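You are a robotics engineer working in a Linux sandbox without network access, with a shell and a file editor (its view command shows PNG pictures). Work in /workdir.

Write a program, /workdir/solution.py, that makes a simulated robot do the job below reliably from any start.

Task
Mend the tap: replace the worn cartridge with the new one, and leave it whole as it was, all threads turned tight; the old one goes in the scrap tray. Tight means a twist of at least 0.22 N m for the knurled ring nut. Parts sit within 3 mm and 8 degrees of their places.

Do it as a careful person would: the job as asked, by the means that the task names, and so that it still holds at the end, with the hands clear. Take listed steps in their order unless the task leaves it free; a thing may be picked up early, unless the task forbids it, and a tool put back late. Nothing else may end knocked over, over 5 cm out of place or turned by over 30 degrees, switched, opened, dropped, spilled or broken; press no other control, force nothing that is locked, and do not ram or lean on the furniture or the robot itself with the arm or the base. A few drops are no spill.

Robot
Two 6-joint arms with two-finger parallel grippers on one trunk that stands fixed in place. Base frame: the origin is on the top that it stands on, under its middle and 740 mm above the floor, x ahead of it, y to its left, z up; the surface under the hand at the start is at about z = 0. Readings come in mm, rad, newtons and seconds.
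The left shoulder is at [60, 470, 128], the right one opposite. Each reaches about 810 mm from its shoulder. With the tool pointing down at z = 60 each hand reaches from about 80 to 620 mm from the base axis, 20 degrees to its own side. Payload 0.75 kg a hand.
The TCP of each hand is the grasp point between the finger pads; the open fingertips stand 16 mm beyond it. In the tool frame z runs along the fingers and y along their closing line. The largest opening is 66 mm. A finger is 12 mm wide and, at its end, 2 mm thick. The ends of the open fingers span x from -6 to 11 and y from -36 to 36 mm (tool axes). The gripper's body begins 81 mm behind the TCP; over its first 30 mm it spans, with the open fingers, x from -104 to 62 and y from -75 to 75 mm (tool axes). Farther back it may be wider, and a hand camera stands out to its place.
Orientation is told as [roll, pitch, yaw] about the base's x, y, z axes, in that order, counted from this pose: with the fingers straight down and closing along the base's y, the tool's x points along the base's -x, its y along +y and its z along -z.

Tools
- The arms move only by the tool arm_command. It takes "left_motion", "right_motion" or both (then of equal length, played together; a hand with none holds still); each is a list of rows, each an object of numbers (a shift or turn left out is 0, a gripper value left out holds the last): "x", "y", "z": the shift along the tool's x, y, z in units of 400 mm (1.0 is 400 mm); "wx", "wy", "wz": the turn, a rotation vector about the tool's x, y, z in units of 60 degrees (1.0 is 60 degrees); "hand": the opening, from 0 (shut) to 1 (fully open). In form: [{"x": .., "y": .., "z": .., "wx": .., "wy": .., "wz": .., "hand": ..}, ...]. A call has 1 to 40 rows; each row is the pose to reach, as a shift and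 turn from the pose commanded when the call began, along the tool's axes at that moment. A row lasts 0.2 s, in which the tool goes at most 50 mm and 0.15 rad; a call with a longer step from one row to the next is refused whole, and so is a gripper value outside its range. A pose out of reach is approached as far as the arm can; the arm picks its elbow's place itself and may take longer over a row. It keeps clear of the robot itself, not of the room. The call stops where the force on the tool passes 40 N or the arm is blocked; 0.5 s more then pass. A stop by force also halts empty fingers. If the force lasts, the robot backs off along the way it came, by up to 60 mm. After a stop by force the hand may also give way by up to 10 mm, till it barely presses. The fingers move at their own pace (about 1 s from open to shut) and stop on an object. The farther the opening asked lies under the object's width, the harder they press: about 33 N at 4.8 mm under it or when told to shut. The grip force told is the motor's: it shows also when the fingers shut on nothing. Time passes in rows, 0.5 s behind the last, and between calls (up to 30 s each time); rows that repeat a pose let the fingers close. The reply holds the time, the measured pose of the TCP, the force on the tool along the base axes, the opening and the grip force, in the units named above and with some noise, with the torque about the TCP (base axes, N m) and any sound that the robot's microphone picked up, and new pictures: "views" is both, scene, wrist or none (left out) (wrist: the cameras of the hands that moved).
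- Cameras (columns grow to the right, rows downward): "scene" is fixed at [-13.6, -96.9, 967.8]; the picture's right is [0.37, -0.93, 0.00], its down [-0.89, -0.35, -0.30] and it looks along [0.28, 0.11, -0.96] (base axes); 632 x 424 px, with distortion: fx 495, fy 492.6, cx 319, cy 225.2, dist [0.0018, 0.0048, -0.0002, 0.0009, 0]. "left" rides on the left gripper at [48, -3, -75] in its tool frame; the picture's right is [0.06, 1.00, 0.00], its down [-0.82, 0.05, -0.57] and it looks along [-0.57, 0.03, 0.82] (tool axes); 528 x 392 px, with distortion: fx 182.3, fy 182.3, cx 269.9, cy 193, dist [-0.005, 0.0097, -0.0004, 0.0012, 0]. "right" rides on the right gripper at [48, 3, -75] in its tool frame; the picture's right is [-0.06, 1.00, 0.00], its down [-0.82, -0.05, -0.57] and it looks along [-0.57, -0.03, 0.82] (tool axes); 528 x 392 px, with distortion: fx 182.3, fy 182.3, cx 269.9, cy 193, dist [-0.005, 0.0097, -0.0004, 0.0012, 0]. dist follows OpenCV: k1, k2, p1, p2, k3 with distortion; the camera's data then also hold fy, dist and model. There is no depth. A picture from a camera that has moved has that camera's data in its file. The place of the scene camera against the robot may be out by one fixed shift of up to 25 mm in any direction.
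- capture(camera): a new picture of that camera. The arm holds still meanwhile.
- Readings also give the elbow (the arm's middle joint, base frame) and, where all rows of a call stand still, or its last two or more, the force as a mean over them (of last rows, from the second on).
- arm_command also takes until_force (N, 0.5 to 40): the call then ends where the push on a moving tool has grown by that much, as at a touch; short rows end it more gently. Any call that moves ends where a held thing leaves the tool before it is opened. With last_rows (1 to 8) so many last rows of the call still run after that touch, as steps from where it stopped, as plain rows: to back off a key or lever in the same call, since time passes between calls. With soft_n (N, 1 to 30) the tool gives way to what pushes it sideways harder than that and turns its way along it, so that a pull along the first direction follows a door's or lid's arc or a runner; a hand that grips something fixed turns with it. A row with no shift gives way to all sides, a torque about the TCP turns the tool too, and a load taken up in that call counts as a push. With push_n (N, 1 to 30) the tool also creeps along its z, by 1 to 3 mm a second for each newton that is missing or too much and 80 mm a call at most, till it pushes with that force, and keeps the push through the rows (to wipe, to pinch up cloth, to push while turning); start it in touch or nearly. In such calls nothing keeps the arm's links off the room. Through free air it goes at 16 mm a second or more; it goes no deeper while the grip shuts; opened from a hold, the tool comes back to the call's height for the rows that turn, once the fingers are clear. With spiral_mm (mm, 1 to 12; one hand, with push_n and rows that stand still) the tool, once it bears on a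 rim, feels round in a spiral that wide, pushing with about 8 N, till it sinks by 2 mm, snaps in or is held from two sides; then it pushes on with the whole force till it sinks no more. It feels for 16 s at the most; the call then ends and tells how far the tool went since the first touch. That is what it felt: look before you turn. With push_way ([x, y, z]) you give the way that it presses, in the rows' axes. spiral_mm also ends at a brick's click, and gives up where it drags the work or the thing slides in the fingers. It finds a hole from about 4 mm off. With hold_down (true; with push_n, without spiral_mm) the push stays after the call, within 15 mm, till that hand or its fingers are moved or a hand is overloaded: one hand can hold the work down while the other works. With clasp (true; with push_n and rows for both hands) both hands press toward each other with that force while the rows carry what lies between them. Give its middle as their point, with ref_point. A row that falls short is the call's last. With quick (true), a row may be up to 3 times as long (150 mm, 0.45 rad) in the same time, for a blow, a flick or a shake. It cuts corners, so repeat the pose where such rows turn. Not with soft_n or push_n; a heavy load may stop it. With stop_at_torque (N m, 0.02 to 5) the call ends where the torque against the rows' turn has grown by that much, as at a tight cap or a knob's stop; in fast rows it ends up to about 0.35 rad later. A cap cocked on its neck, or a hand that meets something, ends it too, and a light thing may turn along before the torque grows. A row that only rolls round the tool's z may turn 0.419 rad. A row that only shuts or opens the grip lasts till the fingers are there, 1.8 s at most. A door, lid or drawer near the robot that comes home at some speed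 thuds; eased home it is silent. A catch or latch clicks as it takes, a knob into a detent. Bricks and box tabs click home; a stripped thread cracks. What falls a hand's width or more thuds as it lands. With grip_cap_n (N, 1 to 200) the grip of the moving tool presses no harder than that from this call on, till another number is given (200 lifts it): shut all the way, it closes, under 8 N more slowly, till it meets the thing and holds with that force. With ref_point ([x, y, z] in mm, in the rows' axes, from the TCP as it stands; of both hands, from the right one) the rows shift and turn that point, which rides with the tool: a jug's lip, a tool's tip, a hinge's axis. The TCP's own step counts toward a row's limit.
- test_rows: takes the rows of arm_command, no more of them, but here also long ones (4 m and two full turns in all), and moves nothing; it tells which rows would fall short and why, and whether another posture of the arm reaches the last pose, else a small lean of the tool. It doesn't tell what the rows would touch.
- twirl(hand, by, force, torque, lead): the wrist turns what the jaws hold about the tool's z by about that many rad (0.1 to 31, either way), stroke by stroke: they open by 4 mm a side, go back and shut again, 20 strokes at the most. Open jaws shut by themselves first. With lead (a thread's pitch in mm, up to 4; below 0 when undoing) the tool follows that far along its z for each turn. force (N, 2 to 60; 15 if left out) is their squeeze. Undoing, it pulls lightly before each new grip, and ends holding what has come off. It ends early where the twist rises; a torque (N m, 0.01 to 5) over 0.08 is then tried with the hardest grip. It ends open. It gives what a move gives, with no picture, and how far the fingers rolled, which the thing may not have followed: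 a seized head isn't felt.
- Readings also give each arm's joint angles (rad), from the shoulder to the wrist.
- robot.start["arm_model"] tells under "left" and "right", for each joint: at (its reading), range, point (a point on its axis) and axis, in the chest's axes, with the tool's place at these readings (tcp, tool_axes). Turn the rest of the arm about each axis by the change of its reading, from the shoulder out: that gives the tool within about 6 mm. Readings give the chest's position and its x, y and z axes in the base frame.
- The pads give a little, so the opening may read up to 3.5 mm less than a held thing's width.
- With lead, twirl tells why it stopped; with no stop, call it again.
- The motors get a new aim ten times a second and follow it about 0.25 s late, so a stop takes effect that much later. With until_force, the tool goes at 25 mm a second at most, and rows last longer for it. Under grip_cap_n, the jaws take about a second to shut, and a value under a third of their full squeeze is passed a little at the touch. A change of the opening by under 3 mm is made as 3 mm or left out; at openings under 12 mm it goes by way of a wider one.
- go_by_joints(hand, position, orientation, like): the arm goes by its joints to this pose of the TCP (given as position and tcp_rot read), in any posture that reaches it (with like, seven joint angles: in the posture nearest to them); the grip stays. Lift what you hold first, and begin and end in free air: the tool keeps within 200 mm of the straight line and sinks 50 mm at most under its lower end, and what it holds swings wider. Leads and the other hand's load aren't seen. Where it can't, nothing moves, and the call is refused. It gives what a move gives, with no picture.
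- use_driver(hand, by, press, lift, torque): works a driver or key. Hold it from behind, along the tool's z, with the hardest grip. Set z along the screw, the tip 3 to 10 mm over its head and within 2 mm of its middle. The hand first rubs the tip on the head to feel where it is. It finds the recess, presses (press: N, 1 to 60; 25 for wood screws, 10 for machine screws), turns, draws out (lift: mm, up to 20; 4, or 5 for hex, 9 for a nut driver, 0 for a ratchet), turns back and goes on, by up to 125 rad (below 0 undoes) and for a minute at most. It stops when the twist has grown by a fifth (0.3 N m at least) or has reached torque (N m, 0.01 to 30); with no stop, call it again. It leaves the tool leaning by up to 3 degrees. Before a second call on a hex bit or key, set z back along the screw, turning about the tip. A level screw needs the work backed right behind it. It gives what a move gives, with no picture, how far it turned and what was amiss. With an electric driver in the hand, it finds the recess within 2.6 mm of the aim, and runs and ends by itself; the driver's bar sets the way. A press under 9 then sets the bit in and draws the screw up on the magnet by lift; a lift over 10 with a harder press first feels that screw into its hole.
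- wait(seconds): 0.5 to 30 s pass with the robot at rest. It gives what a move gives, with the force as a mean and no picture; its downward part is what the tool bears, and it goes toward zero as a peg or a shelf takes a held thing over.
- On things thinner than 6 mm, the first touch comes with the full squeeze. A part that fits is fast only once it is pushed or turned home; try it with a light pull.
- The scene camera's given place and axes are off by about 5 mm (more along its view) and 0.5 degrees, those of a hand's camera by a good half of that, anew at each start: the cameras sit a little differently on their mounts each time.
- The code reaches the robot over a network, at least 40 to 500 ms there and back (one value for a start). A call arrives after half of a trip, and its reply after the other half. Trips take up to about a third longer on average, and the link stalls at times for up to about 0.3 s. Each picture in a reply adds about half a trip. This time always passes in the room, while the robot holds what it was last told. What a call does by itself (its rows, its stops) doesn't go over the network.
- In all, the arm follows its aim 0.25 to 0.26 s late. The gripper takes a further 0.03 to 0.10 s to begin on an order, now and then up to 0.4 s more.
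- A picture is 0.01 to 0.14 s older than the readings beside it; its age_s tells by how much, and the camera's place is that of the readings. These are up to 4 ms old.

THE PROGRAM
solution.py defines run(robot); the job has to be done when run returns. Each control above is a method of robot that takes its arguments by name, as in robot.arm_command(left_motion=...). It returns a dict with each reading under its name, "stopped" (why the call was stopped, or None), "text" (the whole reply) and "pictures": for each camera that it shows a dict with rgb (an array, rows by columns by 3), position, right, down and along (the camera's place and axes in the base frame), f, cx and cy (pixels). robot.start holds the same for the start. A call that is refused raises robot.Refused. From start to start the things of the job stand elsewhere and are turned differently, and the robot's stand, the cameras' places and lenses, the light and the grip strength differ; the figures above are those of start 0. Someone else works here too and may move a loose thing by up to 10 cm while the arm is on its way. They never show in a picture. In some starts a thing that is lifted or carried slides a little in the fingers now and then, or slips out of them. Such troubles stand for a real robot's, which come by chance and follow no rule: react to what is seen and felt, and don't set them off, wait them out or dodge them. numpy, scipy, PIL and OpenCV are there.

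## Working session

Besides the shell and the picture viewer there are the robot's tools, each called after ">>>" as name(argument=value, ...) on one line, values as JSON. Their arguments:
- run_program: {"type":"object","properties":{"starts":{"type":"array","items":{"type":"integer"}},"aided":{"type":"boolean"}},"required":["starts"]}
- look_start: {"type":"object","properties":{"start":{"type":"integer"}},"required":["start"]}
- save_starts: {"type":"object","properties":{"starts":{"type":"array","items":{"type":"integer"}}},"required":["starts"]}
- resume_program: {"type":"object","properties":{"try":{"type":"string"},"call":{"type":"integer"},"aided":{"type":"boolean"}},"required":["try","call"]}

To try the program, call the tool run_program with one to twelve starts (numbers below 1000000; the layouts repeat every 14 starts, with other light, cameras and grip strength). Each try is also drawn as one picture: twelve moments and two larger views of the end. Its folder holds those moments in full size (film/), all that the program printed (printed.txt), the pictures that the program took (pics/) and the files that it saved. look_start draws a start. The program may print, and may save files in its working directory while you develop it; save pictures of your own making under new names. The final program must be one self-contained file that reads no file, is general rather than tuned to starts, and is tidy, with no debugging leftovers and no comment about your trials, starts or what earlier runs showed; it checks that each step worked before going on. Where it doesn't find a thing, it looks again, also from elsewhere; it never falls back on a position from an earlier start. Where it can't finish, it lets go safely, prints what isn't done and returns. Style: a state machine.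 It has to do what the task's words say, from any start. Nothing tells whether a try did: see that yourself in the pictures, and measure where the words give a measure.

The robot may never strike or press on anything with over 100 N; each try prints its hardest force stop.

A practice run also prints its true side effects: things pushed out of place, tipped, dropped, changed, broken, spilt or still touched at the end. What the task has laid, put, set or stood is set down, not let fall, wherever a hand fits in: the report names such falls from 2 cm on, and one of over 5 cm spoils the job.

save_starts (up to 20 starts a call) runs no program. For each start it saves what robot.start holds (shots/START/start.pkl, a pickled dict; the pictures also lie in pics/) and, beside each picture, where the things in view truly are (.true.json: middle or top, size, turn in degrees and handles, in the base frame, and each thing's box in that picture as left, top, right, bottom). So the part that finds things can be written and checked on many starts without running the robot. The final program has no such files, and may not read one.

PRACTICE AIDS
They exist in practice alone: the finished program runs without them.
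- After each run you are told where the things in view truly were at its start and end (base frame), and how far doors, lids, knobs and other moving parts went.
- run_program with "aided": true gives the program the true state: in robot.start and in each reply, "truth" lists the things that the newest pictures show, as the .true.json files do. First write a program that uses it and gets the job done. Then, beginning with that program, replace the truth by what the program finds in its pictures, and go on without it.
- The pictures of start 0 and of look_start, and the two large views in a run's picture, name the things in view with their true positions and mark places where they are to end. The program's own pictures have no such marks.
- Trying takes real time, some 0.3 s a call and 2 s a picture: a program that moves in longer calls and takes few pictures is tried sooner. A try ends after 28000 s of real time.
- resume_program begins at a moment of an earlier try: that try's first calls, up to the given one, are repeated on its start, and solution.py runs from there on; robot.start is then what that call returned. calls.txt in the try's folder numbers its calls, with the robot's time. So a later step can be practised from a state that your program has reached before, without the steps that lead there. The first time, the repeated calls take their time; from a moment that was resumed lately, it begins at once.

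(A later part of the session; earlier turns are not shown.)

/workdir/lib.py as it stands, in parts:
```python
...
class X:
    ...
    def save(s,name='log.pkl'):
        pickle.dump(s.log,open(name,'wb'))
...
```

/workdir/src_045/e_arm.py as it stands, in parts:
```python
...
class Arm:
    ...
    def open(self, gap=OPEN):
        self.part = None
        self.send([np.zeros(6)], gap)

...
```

```bash
cd /workdir && for s in 118 119 120 121 122 123 124 125 126 127 128 129; do echo "== $s"; cat runs/045_start$s/printed.txt; done
```

```text
== 118
     0 s  survey 
    53 s  take_stock 
    71 s  choose 
    71 s  take_off lever
    78 s  lift_off lever
    83 s  deliver lever
    83 s  park lever
    97 s  choose lever
    97 s  take_off shroud
   108 s  lift_off shroud
   116 s  deliver shroud
   116 s  park shroud
   130 s  choose shroud
   130 s  unscrew ring nut
   187 s  lift_off ring nut
   193 s  deliver ring nut
   193 s  park ring nut
   207 s  choose ring nut
   207 s  take_off worn cartridge
   224 s  lift_off worn cartridge
   230 s  deliver worn cartridge
   230 s  scrap worn cartridge
   247 s  choose worn cartridge
   247 s  check_tray worn cartridge
   248 s  choose worn cartridge
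   248 s  fetch new cartridge
   280 s  deliver new cartridge
   280 s  put_on new cartridge
   315 s  choose new cartridge
   315 s  check_seat new cartridge
    it sits 0.5 mm over its seat
   316 s  choose new cartridge
   316 s  fetch ring nut
   336 s  deliver ring nut
   336 s  put_on ring nut
   382 s  choose ring nut
   382 s  tighten ring nut
    the ring nut took a twist of 0.45 N m
   501 s  choose ring nut
   501 s  fetch shroud
   512 s  deliver shroud
   512 s  put_on shroud
   545 s  choose shroud
   545 s  check_seat shroud
    it sits 1.4 mm over its seat and has snapped in
   547 s  choose shroud
   547 s  fetch lever
   558 s  deliver lever
   558 s  put_on lever
   582 s  choose lever
   582 s  check_seat lever
    it sits -0.2 mm over its seat and has snapped in
   584 s  choose lever
The tap is mended.
== 119
     0 s  survey 
    52 s  take_stock 
    71 s  choose 
    71 s  take_off lever
    79 s  lift_off lever
    83 s  deliver lever
    83 s  park lever
    98 s  choose lever
    98 s  take_off shroud
   107 s  lift_off shroud
   117 s  deliver shroud
   117 s  park shroud
   141 s  choose shroud
   141 s  unscrew ring nut
   215 s  lift_off ring nut
   220 s  deliver ring nut
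   220 s  park ring nut
   236 s  choose ring nut
   236 s  take_off worn cartridge
   254 s  lift_off worn cartridge
   259 s  deliver worn cartridge
   259 s  scrap worn cartridge
   277 s  choose worn cartridge
   277 s  check_tray worn cartridge
   278 s  choose worn cartridge
   278 s  fetch new cartridge
   302 s  deliver new cartridge
   302 s  put_on new cartridge
   331 s  choose new cartridge
   331 s  check_seat new cartridge
    it sits 0.2 mm over its seat
   332 s  choose new cartridge
   332 s  fetch ring nut
   344 s  deliver ring nut
   344 s  put_on ring nut
   385 s  choose ring nut
   385 s  tighten ring nut
    the ring nut took a twist of 0.48 N m
   481 s  choose ring nut
   481 s  fetch shroud
   502 s  deliver shroud
   502 s  put_on shroud
   540 s  choose shroud
   540 s  check_seat shroud
    it sits 2.3 mm over its seat and has snapped in
   542 s  choose shroud
   542 s  fetch lever
   554 s  deliver lever
   554 s  put_on lever
   579 s  choose lever
   579 s  check_seat lever
    it sits -0.1 mm over its seat and has snapped in
   582 s  choose lever
The tap is mended.
== 120
     0 s  survey 
    44 s  take_stock 
    58 s  choose 
    58 s  take_off lever
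    65 s  lift_off lever
    69 s  deliver lever
    69 s  park lever
    84 s  choose lever
    84 s  take_off shroud
    94 s  lift_off shroud
   103 s  deliver shroud
   103 s  park shroud
   117 s  choose shroud
   117 s  unscrew ring nut
   180 s  lift_off ring nut
   186 s  deliver ring nut
   186 s  park ring nut
   200 s  choose ring nut
   200 s  take_off worn cartridge
   214 s  lift_off worn cartridge
   218 s  deliver worn cartridge
   218 s  park worn cartridge
   233 s  choose worn cartridge
   233 s  fetch worn cartridge
   250 s  deliver worn cartridge
   250 s  scrap worn cartridge
   267 s  choose worn cartridge
   267 s  check_tray worn cartridge
   268 s  choose worn cartridge
   268 s  fetch new cartridge
   305 s  deliver new cartridge
   305 s  put_on new cartridge
   330 s  choose new cartridge
   330 s  check_seat new cartridge
    it sits 0.4 mm over its seat
   332 s  choose new cartridge
   332 s  fetch ring nut
   342 s  deliver ring nut
   342 s  put_on ring nut
   380 s  choose ring nut
   380 s  tighten ring nut
    the ring nut took a twist of 0.43 N m
   473 s  choose ring nut
   473 s  fetch shroud
   484 s  deliver shroud
   484 s  put_on shroud
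   516 s  choose shroud
   516 s  check_seat shroud
    it sits -0.9 mm over its seat and has snapped in
   518 s  choose shroud
   518 s  fetch lever
   530 s  deliver lever
   530 s  put_on lever
   555 s  choose lever
   555 s  check_seat lever
    it sits -0.1 mm over its seat and has snapped in
   557 s  choose lever
The tap is mended.
== 121
     0 s  survey 
    44 s  take_stock 
    58 s  choose 
    58 s  take_off lever
    64 s  lift_off lever
    69 s  deliver lever
    69 s  park lever
    83 s  choose lever
    83 s  take_off shroud
    92 s  lift_off shroud
   101 s  deliver shroud
   101 s  park shroud
   116 s  choose shroud
   116 s  unscrew ring nut
   182 s  lift_off ring nut
   189 s  deliver ring nut
   189 s  park ring nut
   203 s  choose ring nut
   203 s  take_off worn cartridge
Setback: the fingers did not close on the worn cartridge
   216 s  doubt worn cartridge
   216 s  recover worn cartridge
   219 s  choose worn cartridge
   219 s  take_off worn cartridge
   273 s  lift_off worn cartridge
   278 s  deliver worn cartridge
   278 s  park worn cartridge
   291 s  choose worn cartridge
   291 s  fetch worn cartridge
   306 s  deliver worn cartridge
   306 s  scrap worn cartridge
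   322 s  choose worn cartridge
   322 s  check_tray worn cartridge
   323 s  choose worn cartridge
   323 s  fetch new cartridge
   349 s  deliver new cartridge
   349 s  park new cartridge
   362 s  choose new cartridge
   362 s  fetch new cartridge
   380 s  deliver new cartridge
   380 s  put_on new cartridge
   403 s  choose new cartridge
   403 s  check_seat new cartridge
    it sits 0.6 mm over its seat
   405 s  choose new cartridge
   405 s  fetch ring nut
   416 s  deliver ring nut
   416 s  put_on ring nut
   453 s  choose ring nut
   453 s  tighten ring nut
    the ring nut took a twist of 0.38 N m
   553 s  choose ring nut
   553 s  fetch shroud
   564 s  deliver shroud
   564 s  put_on shroud
   593 s  choose shroud
   593 s  check_seat shroud
    it sits -0.6 mm over its seat and has snapped in
   595 s  choose shroud
   595 s  fetch lever
   606 s  deliver lever
   606 s  put_on lever
   631 s  choose lever
   631 s  check_seat lever
    it sits 0.3 mm over its seat
   633 s  push_home lever
   650 s  check_seat lever
    it sits -0.1 mm over its seat and has snapped in
   652 s  choose lever
The tap is mended.
== 122
     0 s  survey 
    60 s  take_stock 
    81 s  choose 
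    81 s  take_off lever
    93 s  lift_off lever
    98 s  deliver lever
    98 s  park lever
   116 s  choose lever
   116 s  take_off shroud
   129 s  lift_off shroud
   140 s  deliver shroud
   140 s  park shroud
   158 s  choose shroud
   158 s  unscrew ring nut
   232 s  lift_off ring nut
   240 s  deliver ring nut
   240 s  park ring nut
   260 s  choose ring nut
   260 s  take_off worn cartridge
   280 s  lift_off worn cartridge
   286 s  deliver worn cartridge
   286 s  scrap worn cartridge
   306 s  choose worn cartridge
   306 s  check_tray worn cartridge
   308 s  choose worn cartridge
   308 s  fetch new cartridge
   335 s  deliver new cartridge
   335 s  put_on new cartridge
   371 s  choose new cartridge
   371 s  check_seat new cartridge
    it sits -0.0 mm over its seat
   374 s  choose new cartridge
   374 s  fetch ring nut
   388 s  deliver ring nut
   388 s  put_on ring nut
   438 s  choose ring nut
   438 s  tighten ring nut
    the ring nut took a twist of 0.50 N m
   550 s  choose ring nut
   550 s  fetch shroud
   565 s  deliver shroud
   565 s  put_on shroud
   602 s  choose shroud
   602 s  check_seat shroud
    it sits 2.5 mm over its seat and has snapped in
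   605 s  choose shroud
   605 s  fetch lever
   619 s  deliver lever
   619 s  put_on lever
   652 s  choose lever
   652 s  check_seat lever
    it sits -0.3 mm over its seat and has snapped in
   655 s  choose lever
The tap is mended.
== 123
     0 s  survey 
    55 s  take_stock 
    74 s  choose 
    74 s  take_off lever
    81 s  lift_off lever
    86 s  deliver lever
    86 s  park lever
   100 s  choose lever
   100 s  take_off shroud
   110 s  lift_off shroud
   120 s  deliver shroud
   120 s  park shroud
   136 s  choose shroud
   136 s  unscrew ring nut
   195 s  lift_off ring nut
   201 s  deliver ring nut
   201 s  park ring nut
   218 s  choose ring nut
   218 s  take_off worn cartridge
   235 s  lift_off worn cartridge
   240 s  deliver worn cartridge
   240 s  scrap worn cartridge
   258 s  choose worn cartridge
   258 s  check_tray worn cartridge
   259 s  choose worn cartridge
   259 s  fetch new cartridge
   283 s  deliver new cartridge
   283 s  put_on new cartridge
Setback: the right arm stopped in row 4 (right hand): the force on the tool passed its limit at 42 N (the readings are from after the stop); the commanded pose is now the measured one
   305 s  recover new cartridge
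   308 s  choose new cartridge
   308 s  check_seat new cartridge
    it sits -0.6 mm over its seat
   333 s  choose new cartridge
   333 s  fetch ring nut
   361 s  deliver ring nut
   361 s  put_on ring nut
   406 s  choose ring nut
   406 s  tighten ring nut
    the ring nut took a twist of 0.47 N m
   507 s  choose ring nut
   507 s  fetch shroud
   519 s  deliver shroud
   519 s  put_on shroud
   547 s  choose shroud
   547 s  check_seat shroud
    it sits 1.4 mm over its seat and has snapped in
   549 s  choose shroud
   549 s  fetch lever
   561 s  deliver lever
   561 s  put_on lever
   589 s  choose lever
   589 s  check_seat lever
    it sits 0.0 mm over its seat and has snapped in
   591 s  choose lever
The tap is mended.
== 124
     0 s  survey 
    47 s  take_stock 
    61 s  choose 
    61 s  take_off lever
    69 s  lift_off lever
    73 s  deliver lever
    73 s  park lever
    90 s  choose lever
    90 s  take_off shroud
    99 s  lift_off shroud
   108 s  deliver shroud
   108 s  park shroud
   123 s  choose shroud
   123 s  unscrew ring nut
   188 s  lift_off ring nut
   195 s  deliver ring nut
   195 s  park ring nut
   209 s  choose ring nut
   209 s  take_off worn cartridge
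   223 s  lift_off worn cartridge
   227 s  deliver worn cartridge
   227 s  park worn cartridge
   242 s  choose worn cartridge
   242 s  fetch worn cartridge
   258 s  deliver worn cartridge
   258 s  scrap worn cartridge
   274 s  choose worn cartridge
   274 s  check_tray worn cartridge
   275 s  choose worn cartridge
   275 s  fetch new cartridge
   304 s  deliver new cartridge
   304 s  put_on new cartridge
   329 s  choose new cartridge
   329 s  check_seat new cartridge
    it sits -0.1 mm over its seat
   331 s  choose new cartridge
   331 s  fetch ring nut
   343 s  deliver ring nut
   343 s  put_on ring nut
   383 s  choose ring nut
   383 s  tighten ring nut
    the ring nut took a twist of 0.45 N m
   496 s  choose ring nut
   496 s  fetch shroud
   508 s  deliver shroud
   508 s  put_on shroud
   541 s  choose shroud
   541 s  check_seat shroud
    it sits -1.0 mm over its seat and has snapped in
   543 s  choose shroud
   543 s  fetch lever
   555 s  deliver lever
   555 s  put_on lever
   583 s  choose lever
   583 s  check_seat lever
    it sits -0.1 mm over its seat and has snapped in
   585 s  choose lever
The tap is mended.
== 125
     0 s  survey 
    51 s  take_stock 
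    69 s  choose 
    69 s  take_off lever
    78 s  lift_off lever
    82 s  deliver lever
    82 s  park lever
    98 s  choose lever
    98 s  take_off shroud
   107 s  lift_off shroud
   116 s  deliver shroud
   116 s  park shroud
   130 s  choose shroud
   130 s  unscrew ring nut
   190 s  lift_off ring nut
   195 s  deliver ring nut
   195 s  park ring nut
   209 s  choose ring nut
   209 s  take_off worn cartridge
   226 s  lift_off worn cartridge
   229 s  deliver worn cartridge
   229 s  scrap worn cartridge
   244 s  choose worn cartridge
   244 s  check_tray worn cartridge
   244 s  choose worn cartridge
   244 s  fetch new cartridge
   279 s  deliver new cartridge
   279 s  put_on new cartridge
   314 s  choose new cartridge
   314 s  check_seat new cartridge
    it sits 0.5 mm over its seat
   315 s  choose new cartridge
   315 s  fetch ring nut
   339 s  deliver ring nut
   339 s  put_on ring nut
   385 s  choose ring nut
   385 s  tighten ring nut
    the ring nut took a twist of 0.50 N m
   483 s  choose ring nut
   483 s  fetch shroud
   493 s  deliver shroud
   493 s  put_on shroud
   522 s  choose shroud
   522 s  check_seat shroud
    it sits 1.0 mm over its seat and has snapped in
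   524 s  choose shroud
   524 s  fetch lever
   534 s  deliver lever
   534 s  put_on lever
   557 s  choose lever
   557 s  check_seat lever
    it sits 0.0 mm over its seat and has snapped in
   560 s  choose lever
The tap is mended.
== 126
     0 s  survey 
    45 s  take_stock 
    59 s  choose 
    59 s  take_off lever
    66 s  lift_off lever
    71 s  deliver lever
    71 s  park lever
    87 s  choose lever
    87 s  take_off shroud
    96 s  lift_off shroud
   105 s  deliver shroud
   105 s  park shroud
   119 s  choose shroud
   119 s  unscrew ring nut
   183 s  lift_off ring nut
   190 s  deliver ring nut
   190 s  park ring nut
   205 s  choose ring nut
   205 s  take_off worn cartridge
   219 s  lift_off worn cartridge
   223 s  deliver worn cartridge
   223 s  park worn cartridge
   242 s  choose worn cartridge
   242 s  search worn cartridge
   265 s  choose worn cartridge
   265 s  fetch worn cartridge
   305 s  deliver worn cartridge
   305 s  scrap worn cartridge
   330 s  choose worn cartridge
   330 s  check_tray worn cartridge
   331 s  choose worn cartridge
   331 s  fetch new cartridge
   362 s  deliver new cartridge
   362 s  put_on new cartridge
   388 s  choose new cartridge
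   388 s  check_seat new cartridge
    it sits 0.4 mm over its seat
   390 s  choose new cartridge
   390 s  fetch ring nut
   401 s  deliver ring nut
   401 s  put_on ring nut
   438 s  choose ring nut
   438 s  tighten ring nut
    the ring nut took a twist of 0.45 N m
   540 s  choose ring nut
   540 s  fetch shroud
   551 s  deliver shroud
   551 s  put_on shroud
   580 s  choose shroud
   580 s  check_seat shroud
    it sits -2.2 mm over its seat and has snapped in
   583 s  choose shroud
   583 s  fetch lever
   594 s  deliver lever
   594 s  put_on lever
   623 s  choose lever
   623 s  check_seat lever
    it sits 0.4 mm over its seat and has snapped in
   625 s  choose lever
The tap is mended.
== 127
     0 s  survey 
    47 s  take_stock 
    62 s  choose 
    62 s  take_off lever
    69 s  lift_off lever
    74 s  deliver lever
    74 s  park lever
    88 s  choose lever
    88 s  take_off shroud
    98 s  lift_off shroud
   108 s  deliver shroud
   108 s  park shroud
   123 s  choose shroud
   123 s  unscrew ring nut
   190 s  lift_off ring nut
   196 s  deliver ring nut
   196 s  park ring nut
   220 s  choose ring nut
   220 s  take_off worn cartridge
   234 s  lift_off worn cartridge
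   239 s  deliver worn cartridge
   239 s  park worn cartridge
   253 s  choose worn cartridge
   253 s  fetch worn cartridge
   270 s  deliver worn cartridge
   270 s  scrap worn cartridge
   284 s  choose worn cartridge
   284 s  check_tray worn cartridge
   285 s  choose worn cartridge
   285 s  fetch new cartridge
   319 s  deliver new cartridge
   319 s  put_on new cartridge
   343 s  choose new cartridge
   343 s  check_seat new cartridge
    it sits 0.6 mm over its seat
   345 s  choose new cartridge
   345 s  fetch ring nut
   358 s  deliver ring nut
   358 s  put_on ring nut
   393 s  choose ring nut
   393 s  tighten ring nut
    the ring nut took a twist of 0.46 N m
   499 s  choose ring nut
   499 s  fetch shroud
   513 s  deliver shroud
   513 s  put_on shroud
   543 s  choose shroud
   543 s  check_seat shroud
    it sits -0.0 mm over its seat and has snapped in
   545 s  choose shroud
   545 s  fetch lever
   558 s  deliver lever
   558 s  put_on lever
   584 s  choose lever
   584 s  check_seat lever
    it sits 0.1 mm over its seat
   586 s  push_home lever
   603 s  check_seat lever
    it sits -0.2 mm over its seat and has snapped in
   605 s  choose lever
The tap is mended.
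== 128
     0 s  survey 
    49 s  take_stock 
    64 s  choose 
    64 s  take_off lever
    74 s  lift_off lever
    79 s  deliver lever
    79 s  park lever
    96 s  choose lever
    96 s  take_off shroud
   108 s  lift_off shroud
   118 s  deliver shroud
   118 s  park shroud
   136 s  choose shroud
   136 s  unscrew ring nut
   240 s  lift_off ring nut
   246 s  deliver ring nut
   246 s  park ring nut
   264 s  choose ring nut
   264 s  take_off worn cartridge
   282 s  lift_off worn cartridge
   288 s  deliver worn cartridge
   288 s  park worn cartridge
   305 s  choose worn cartridge
   305 s  fetch worn cartridge
   322 s  deliver worn cartridge
   322 s  scrap worn cartridge
Setback: the worn cartridge slipped in the fingers
   326 s  recover worn cartridge
   329 s  choose worn cartridge
   329 s  take_off worn cartridge
   352 s  missing worn cartridge
Setback: the worn cartridge is not where it was
   352 s  recover worn cartridge
   382 s  choose worn cartridge
   382 s  search worn cartridge
   406 s  choose worn cartridge
   406 s  fetch worn cartridge
   456 s  deliver worn cartridge
   456 s  scrap worn cartridge
   476 s  choose worn cartridge
   476 s  check_tray worn cartridge
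   478 s  choose worn cartridge
   478 s  fetch new cartridge
   517 s  deliver new cartridge
   517 s  put_on new cartridge
   546 s  choose new cartridge
   546 s  check_seat new cartridge
    it sits 0.4 mm over its seat
   548 s  choose new cartridge
   548 s  fetch ring nut
   563 s  deliver ring nut
   563 s  put_on ring nut
   607 s  choose ring nut
   607 s  tighten ring nut
    the ring nut took a twist of 0.47 N m
   732 s  choose ring nut
   732 s  fetch shroud
   745 s  deliver shroud
   745 s  put_on shroud
   782 s  choose shroud
   782 s  check_seat shroud
    it sits -0.3 mm over its seat and has snapped in
   785 s  choose shroud
   785 s  fetch lever
   799 s  deliver lever
   799 s  put_on lever
   836 s  choose lever
   836 s  check_seat lever
    it sits 0.1 mm over its seat and has snapped in
   839 s  choose lever
The tap is mended.
== 129
     0 s  survey 
    46 s  take_stock 
    60 s  choose 
    60 s  take_off lever
    68 s  lift_off lever
    72 s  deliver lever
    72 s  park lever
    88 s  choose lever
    88 s  take_off shroud
    98 s  lift_off shroud
   106 s  deliver shroud
   106 s  park shroud
   122 s  choose shroud
   122 s  unscrew ring nut
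   185 s  lift_off ring nut
   190 s  deliver ring nut
   190 s  park ring nut
   205 s  choose ring nut
   205 s  take_off worn cartridge
   219 s  lift_off worn cartridge
   223 s  deliver worn cartridge
   223 s  park worn cartridge
   238 s  choose worn cartridge
   238 s  fetch worn cartridge
   256 s  deliver worn cartridge
   256 s  scrap worn cartridge
   272 s  choose worn cartridge
   272 s  check_tray worn cartridge
   273 s  choose worn cartridge
   273 s  fetch new cartridge
   306 s  deliver new cartridge
   306 s  put_on new cartridge
   333 s  choose new cartridge
   333 s  check_seat new cartridge
    it sits 0.5 mm over its seat
   335 s  choose new cartridge
   335 s  fetch ring nut
   347 s  deliver ring nut
   347 s  put_on ring nut
   383 s  choose ring nut
   383 s  tighten ring nut
    the ring nut took a twist of 0.44 N m
   481 s  choose ring nut
   481 s  fetch shroud
   498 s  deliver shroud
   498 s  put_on shroud
   527 s  choose shroud
   527 s  check_seat shroud
    it sits -0.3 mm over its seat and has snapped in
   529 s  choose shroud
   529 s  fetch lever
   541 s  deliver lever
   541 s  put_on lever
   570 s  choose lever
   570 s  check_seat lever
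    it sits -0.2 mm over its seat and has snapped in
   572 s  choose lever
The tap is mended.
```

View /workdir/runs/045_start129/film.png

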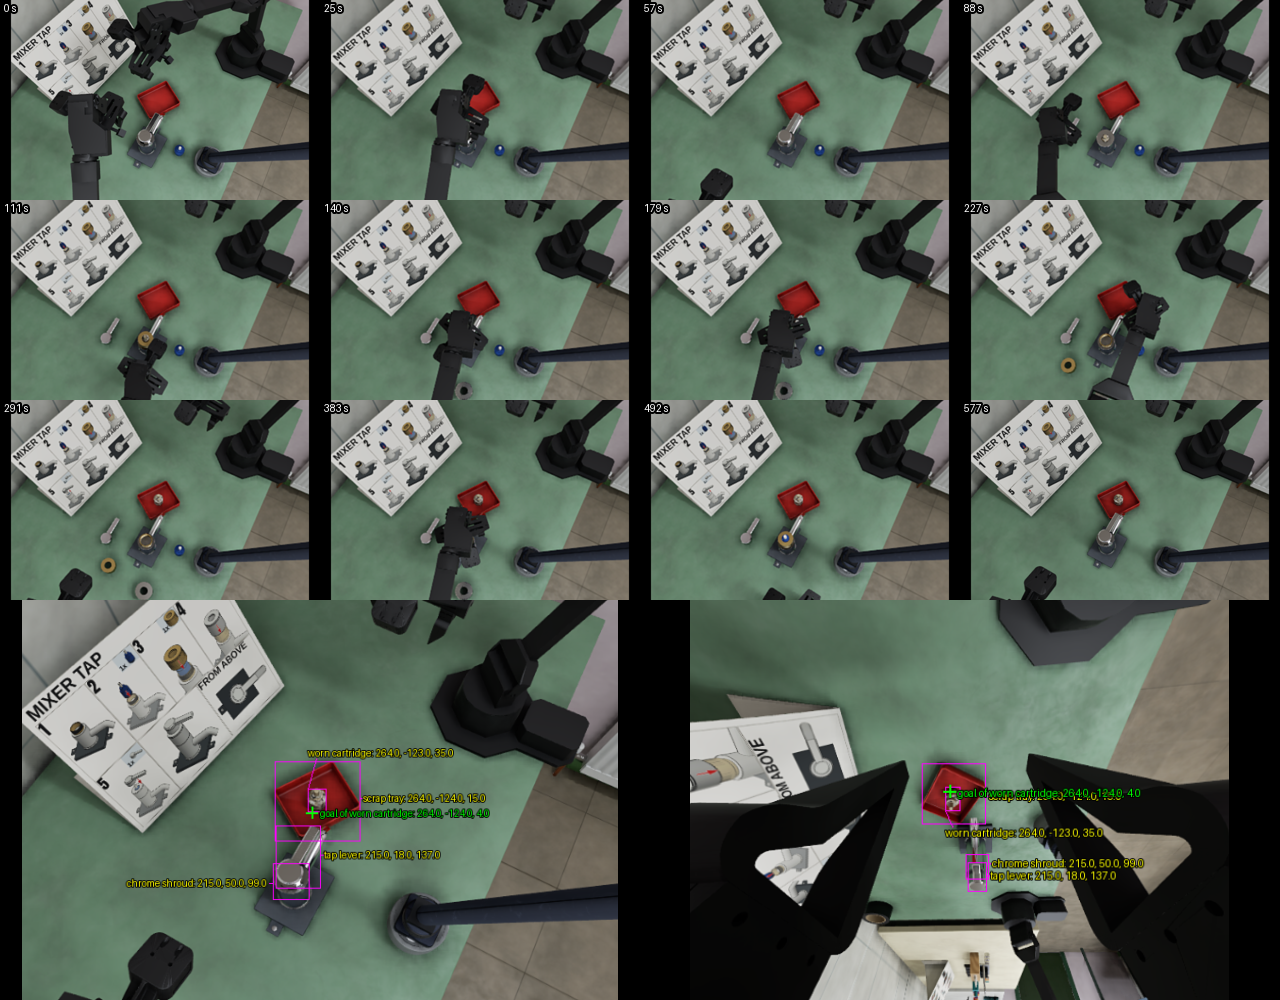

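```bash
cd /workdir && ls runs/045_start129/pics | grep png | wc -l; ls runs/045_start129/pics | grep png | tr '\n' ' ' | cut -c1-3000; echo; sed -n 1,60p runs/045_start129/calls.txt | cut -c1-160
```

```text
47
000_left.png 000_right.png 000_scene.png 004_scene.png 005_left.png 006_right.png 009_left.png 011_left.png 015_left.png 018_left.png 022_right.png 025_right.png 029_left.png 031_left.png 044_left.png 054_left.png 071_left.png 081_left.png 124_left.png 135_left.png 146_left.png 157_right.png 164_right.png 167_right.png 175_right.png 181_left.png 187_left.png 191_left.png 193_left.png 213_left.png 215_left.png 222_left.png 225_left.png 235_left.png 251_left.png 283_left.png 285_left.png 287_left.png 294_left.png 297_left.png 301_left.png 318_left.png 320_left.png 326_left.png 330_left.png 333_left.png 353_left.png 

1 3.9 s arm_command
2 7.5 s arm_command
3 7.7 s capture
4 8.7 s arm_command
5 9.6 s arm_command
6 15.4 s arm_command
7 16.3 s arm_command
8 19.3 s arm_command
9 20.1 s arm_command
10 24.8 s arm_command
11 28.1 s arm_command
12 28.9 s arm_command
13 32.9 s arm_command
14 33.8 s arm_command
15 36.7 s arm_command
16 39.8 s arm_command
17 40.6 s arm_command
18 44.9 s arm_command
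19 45.7 s arm_command
20 56.5 s arm_command
21 59.0 s arm_command
22 59.9 s arm_command
23 61.5 s arm_command
24 62.3 s arm_command
25 63.6 s arm_command
26 64.8 s arm_command
27 65.9 s arm_command
28 67.8 s arm_command
29 69.7 s arm_command
30 71.1 s arm_command
31 72.4 s arm_command
32 77.2 s arm_command
33 78.6 s arm_command
34 79.4 s arm_command
35 81.7 s arm_command
36 82.5 s arm_command
37 84.4 s arm_command
38 85.5 s arm_command
39 86.7 s arm_command
40 87.8 s arm_command
41 91.6 s arm_command
42 92.5 s arm_command
43 93.9 s arm_command
44 95.2 s arm_command
45 96.0 s arm_command
46 97.6 s arm_command
47 99.4 s arm_command
48 100.7 s arm_command
49 101.9 s arm_command
50 103.5 s arm_command
51 104.9 s arm_command
52 106.3 s arm_command
53 111.1 s arm_command
54 112.5 s arm_command
55 113.4 s arm_command
56 115.6 s arm_command
57 116.4 s arm_command
58 118.2 s arm_command
59 119.2 s arm_command
60 120.7 s arm_command
```

```bash
cd /workdir && python3 -c "
from PIL import Image
names=['018_left','044_left','054_left','283_left','320_left','353_left']
W=Image.new('RGB',(528*3,392*2))
for i,n in enumerate(names):
    im=Image.open(f'runs/045_start129/pics/{n}.png').convert('RGB')
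    im=im.crop((132,60,396,256)).resize((528,392),Image.LANCZOS)
    W.paste(im,(528*(i%3),392*(i//3)))
W.save('v/shroud_yaw.png')
"
```

```text
(no output)
```

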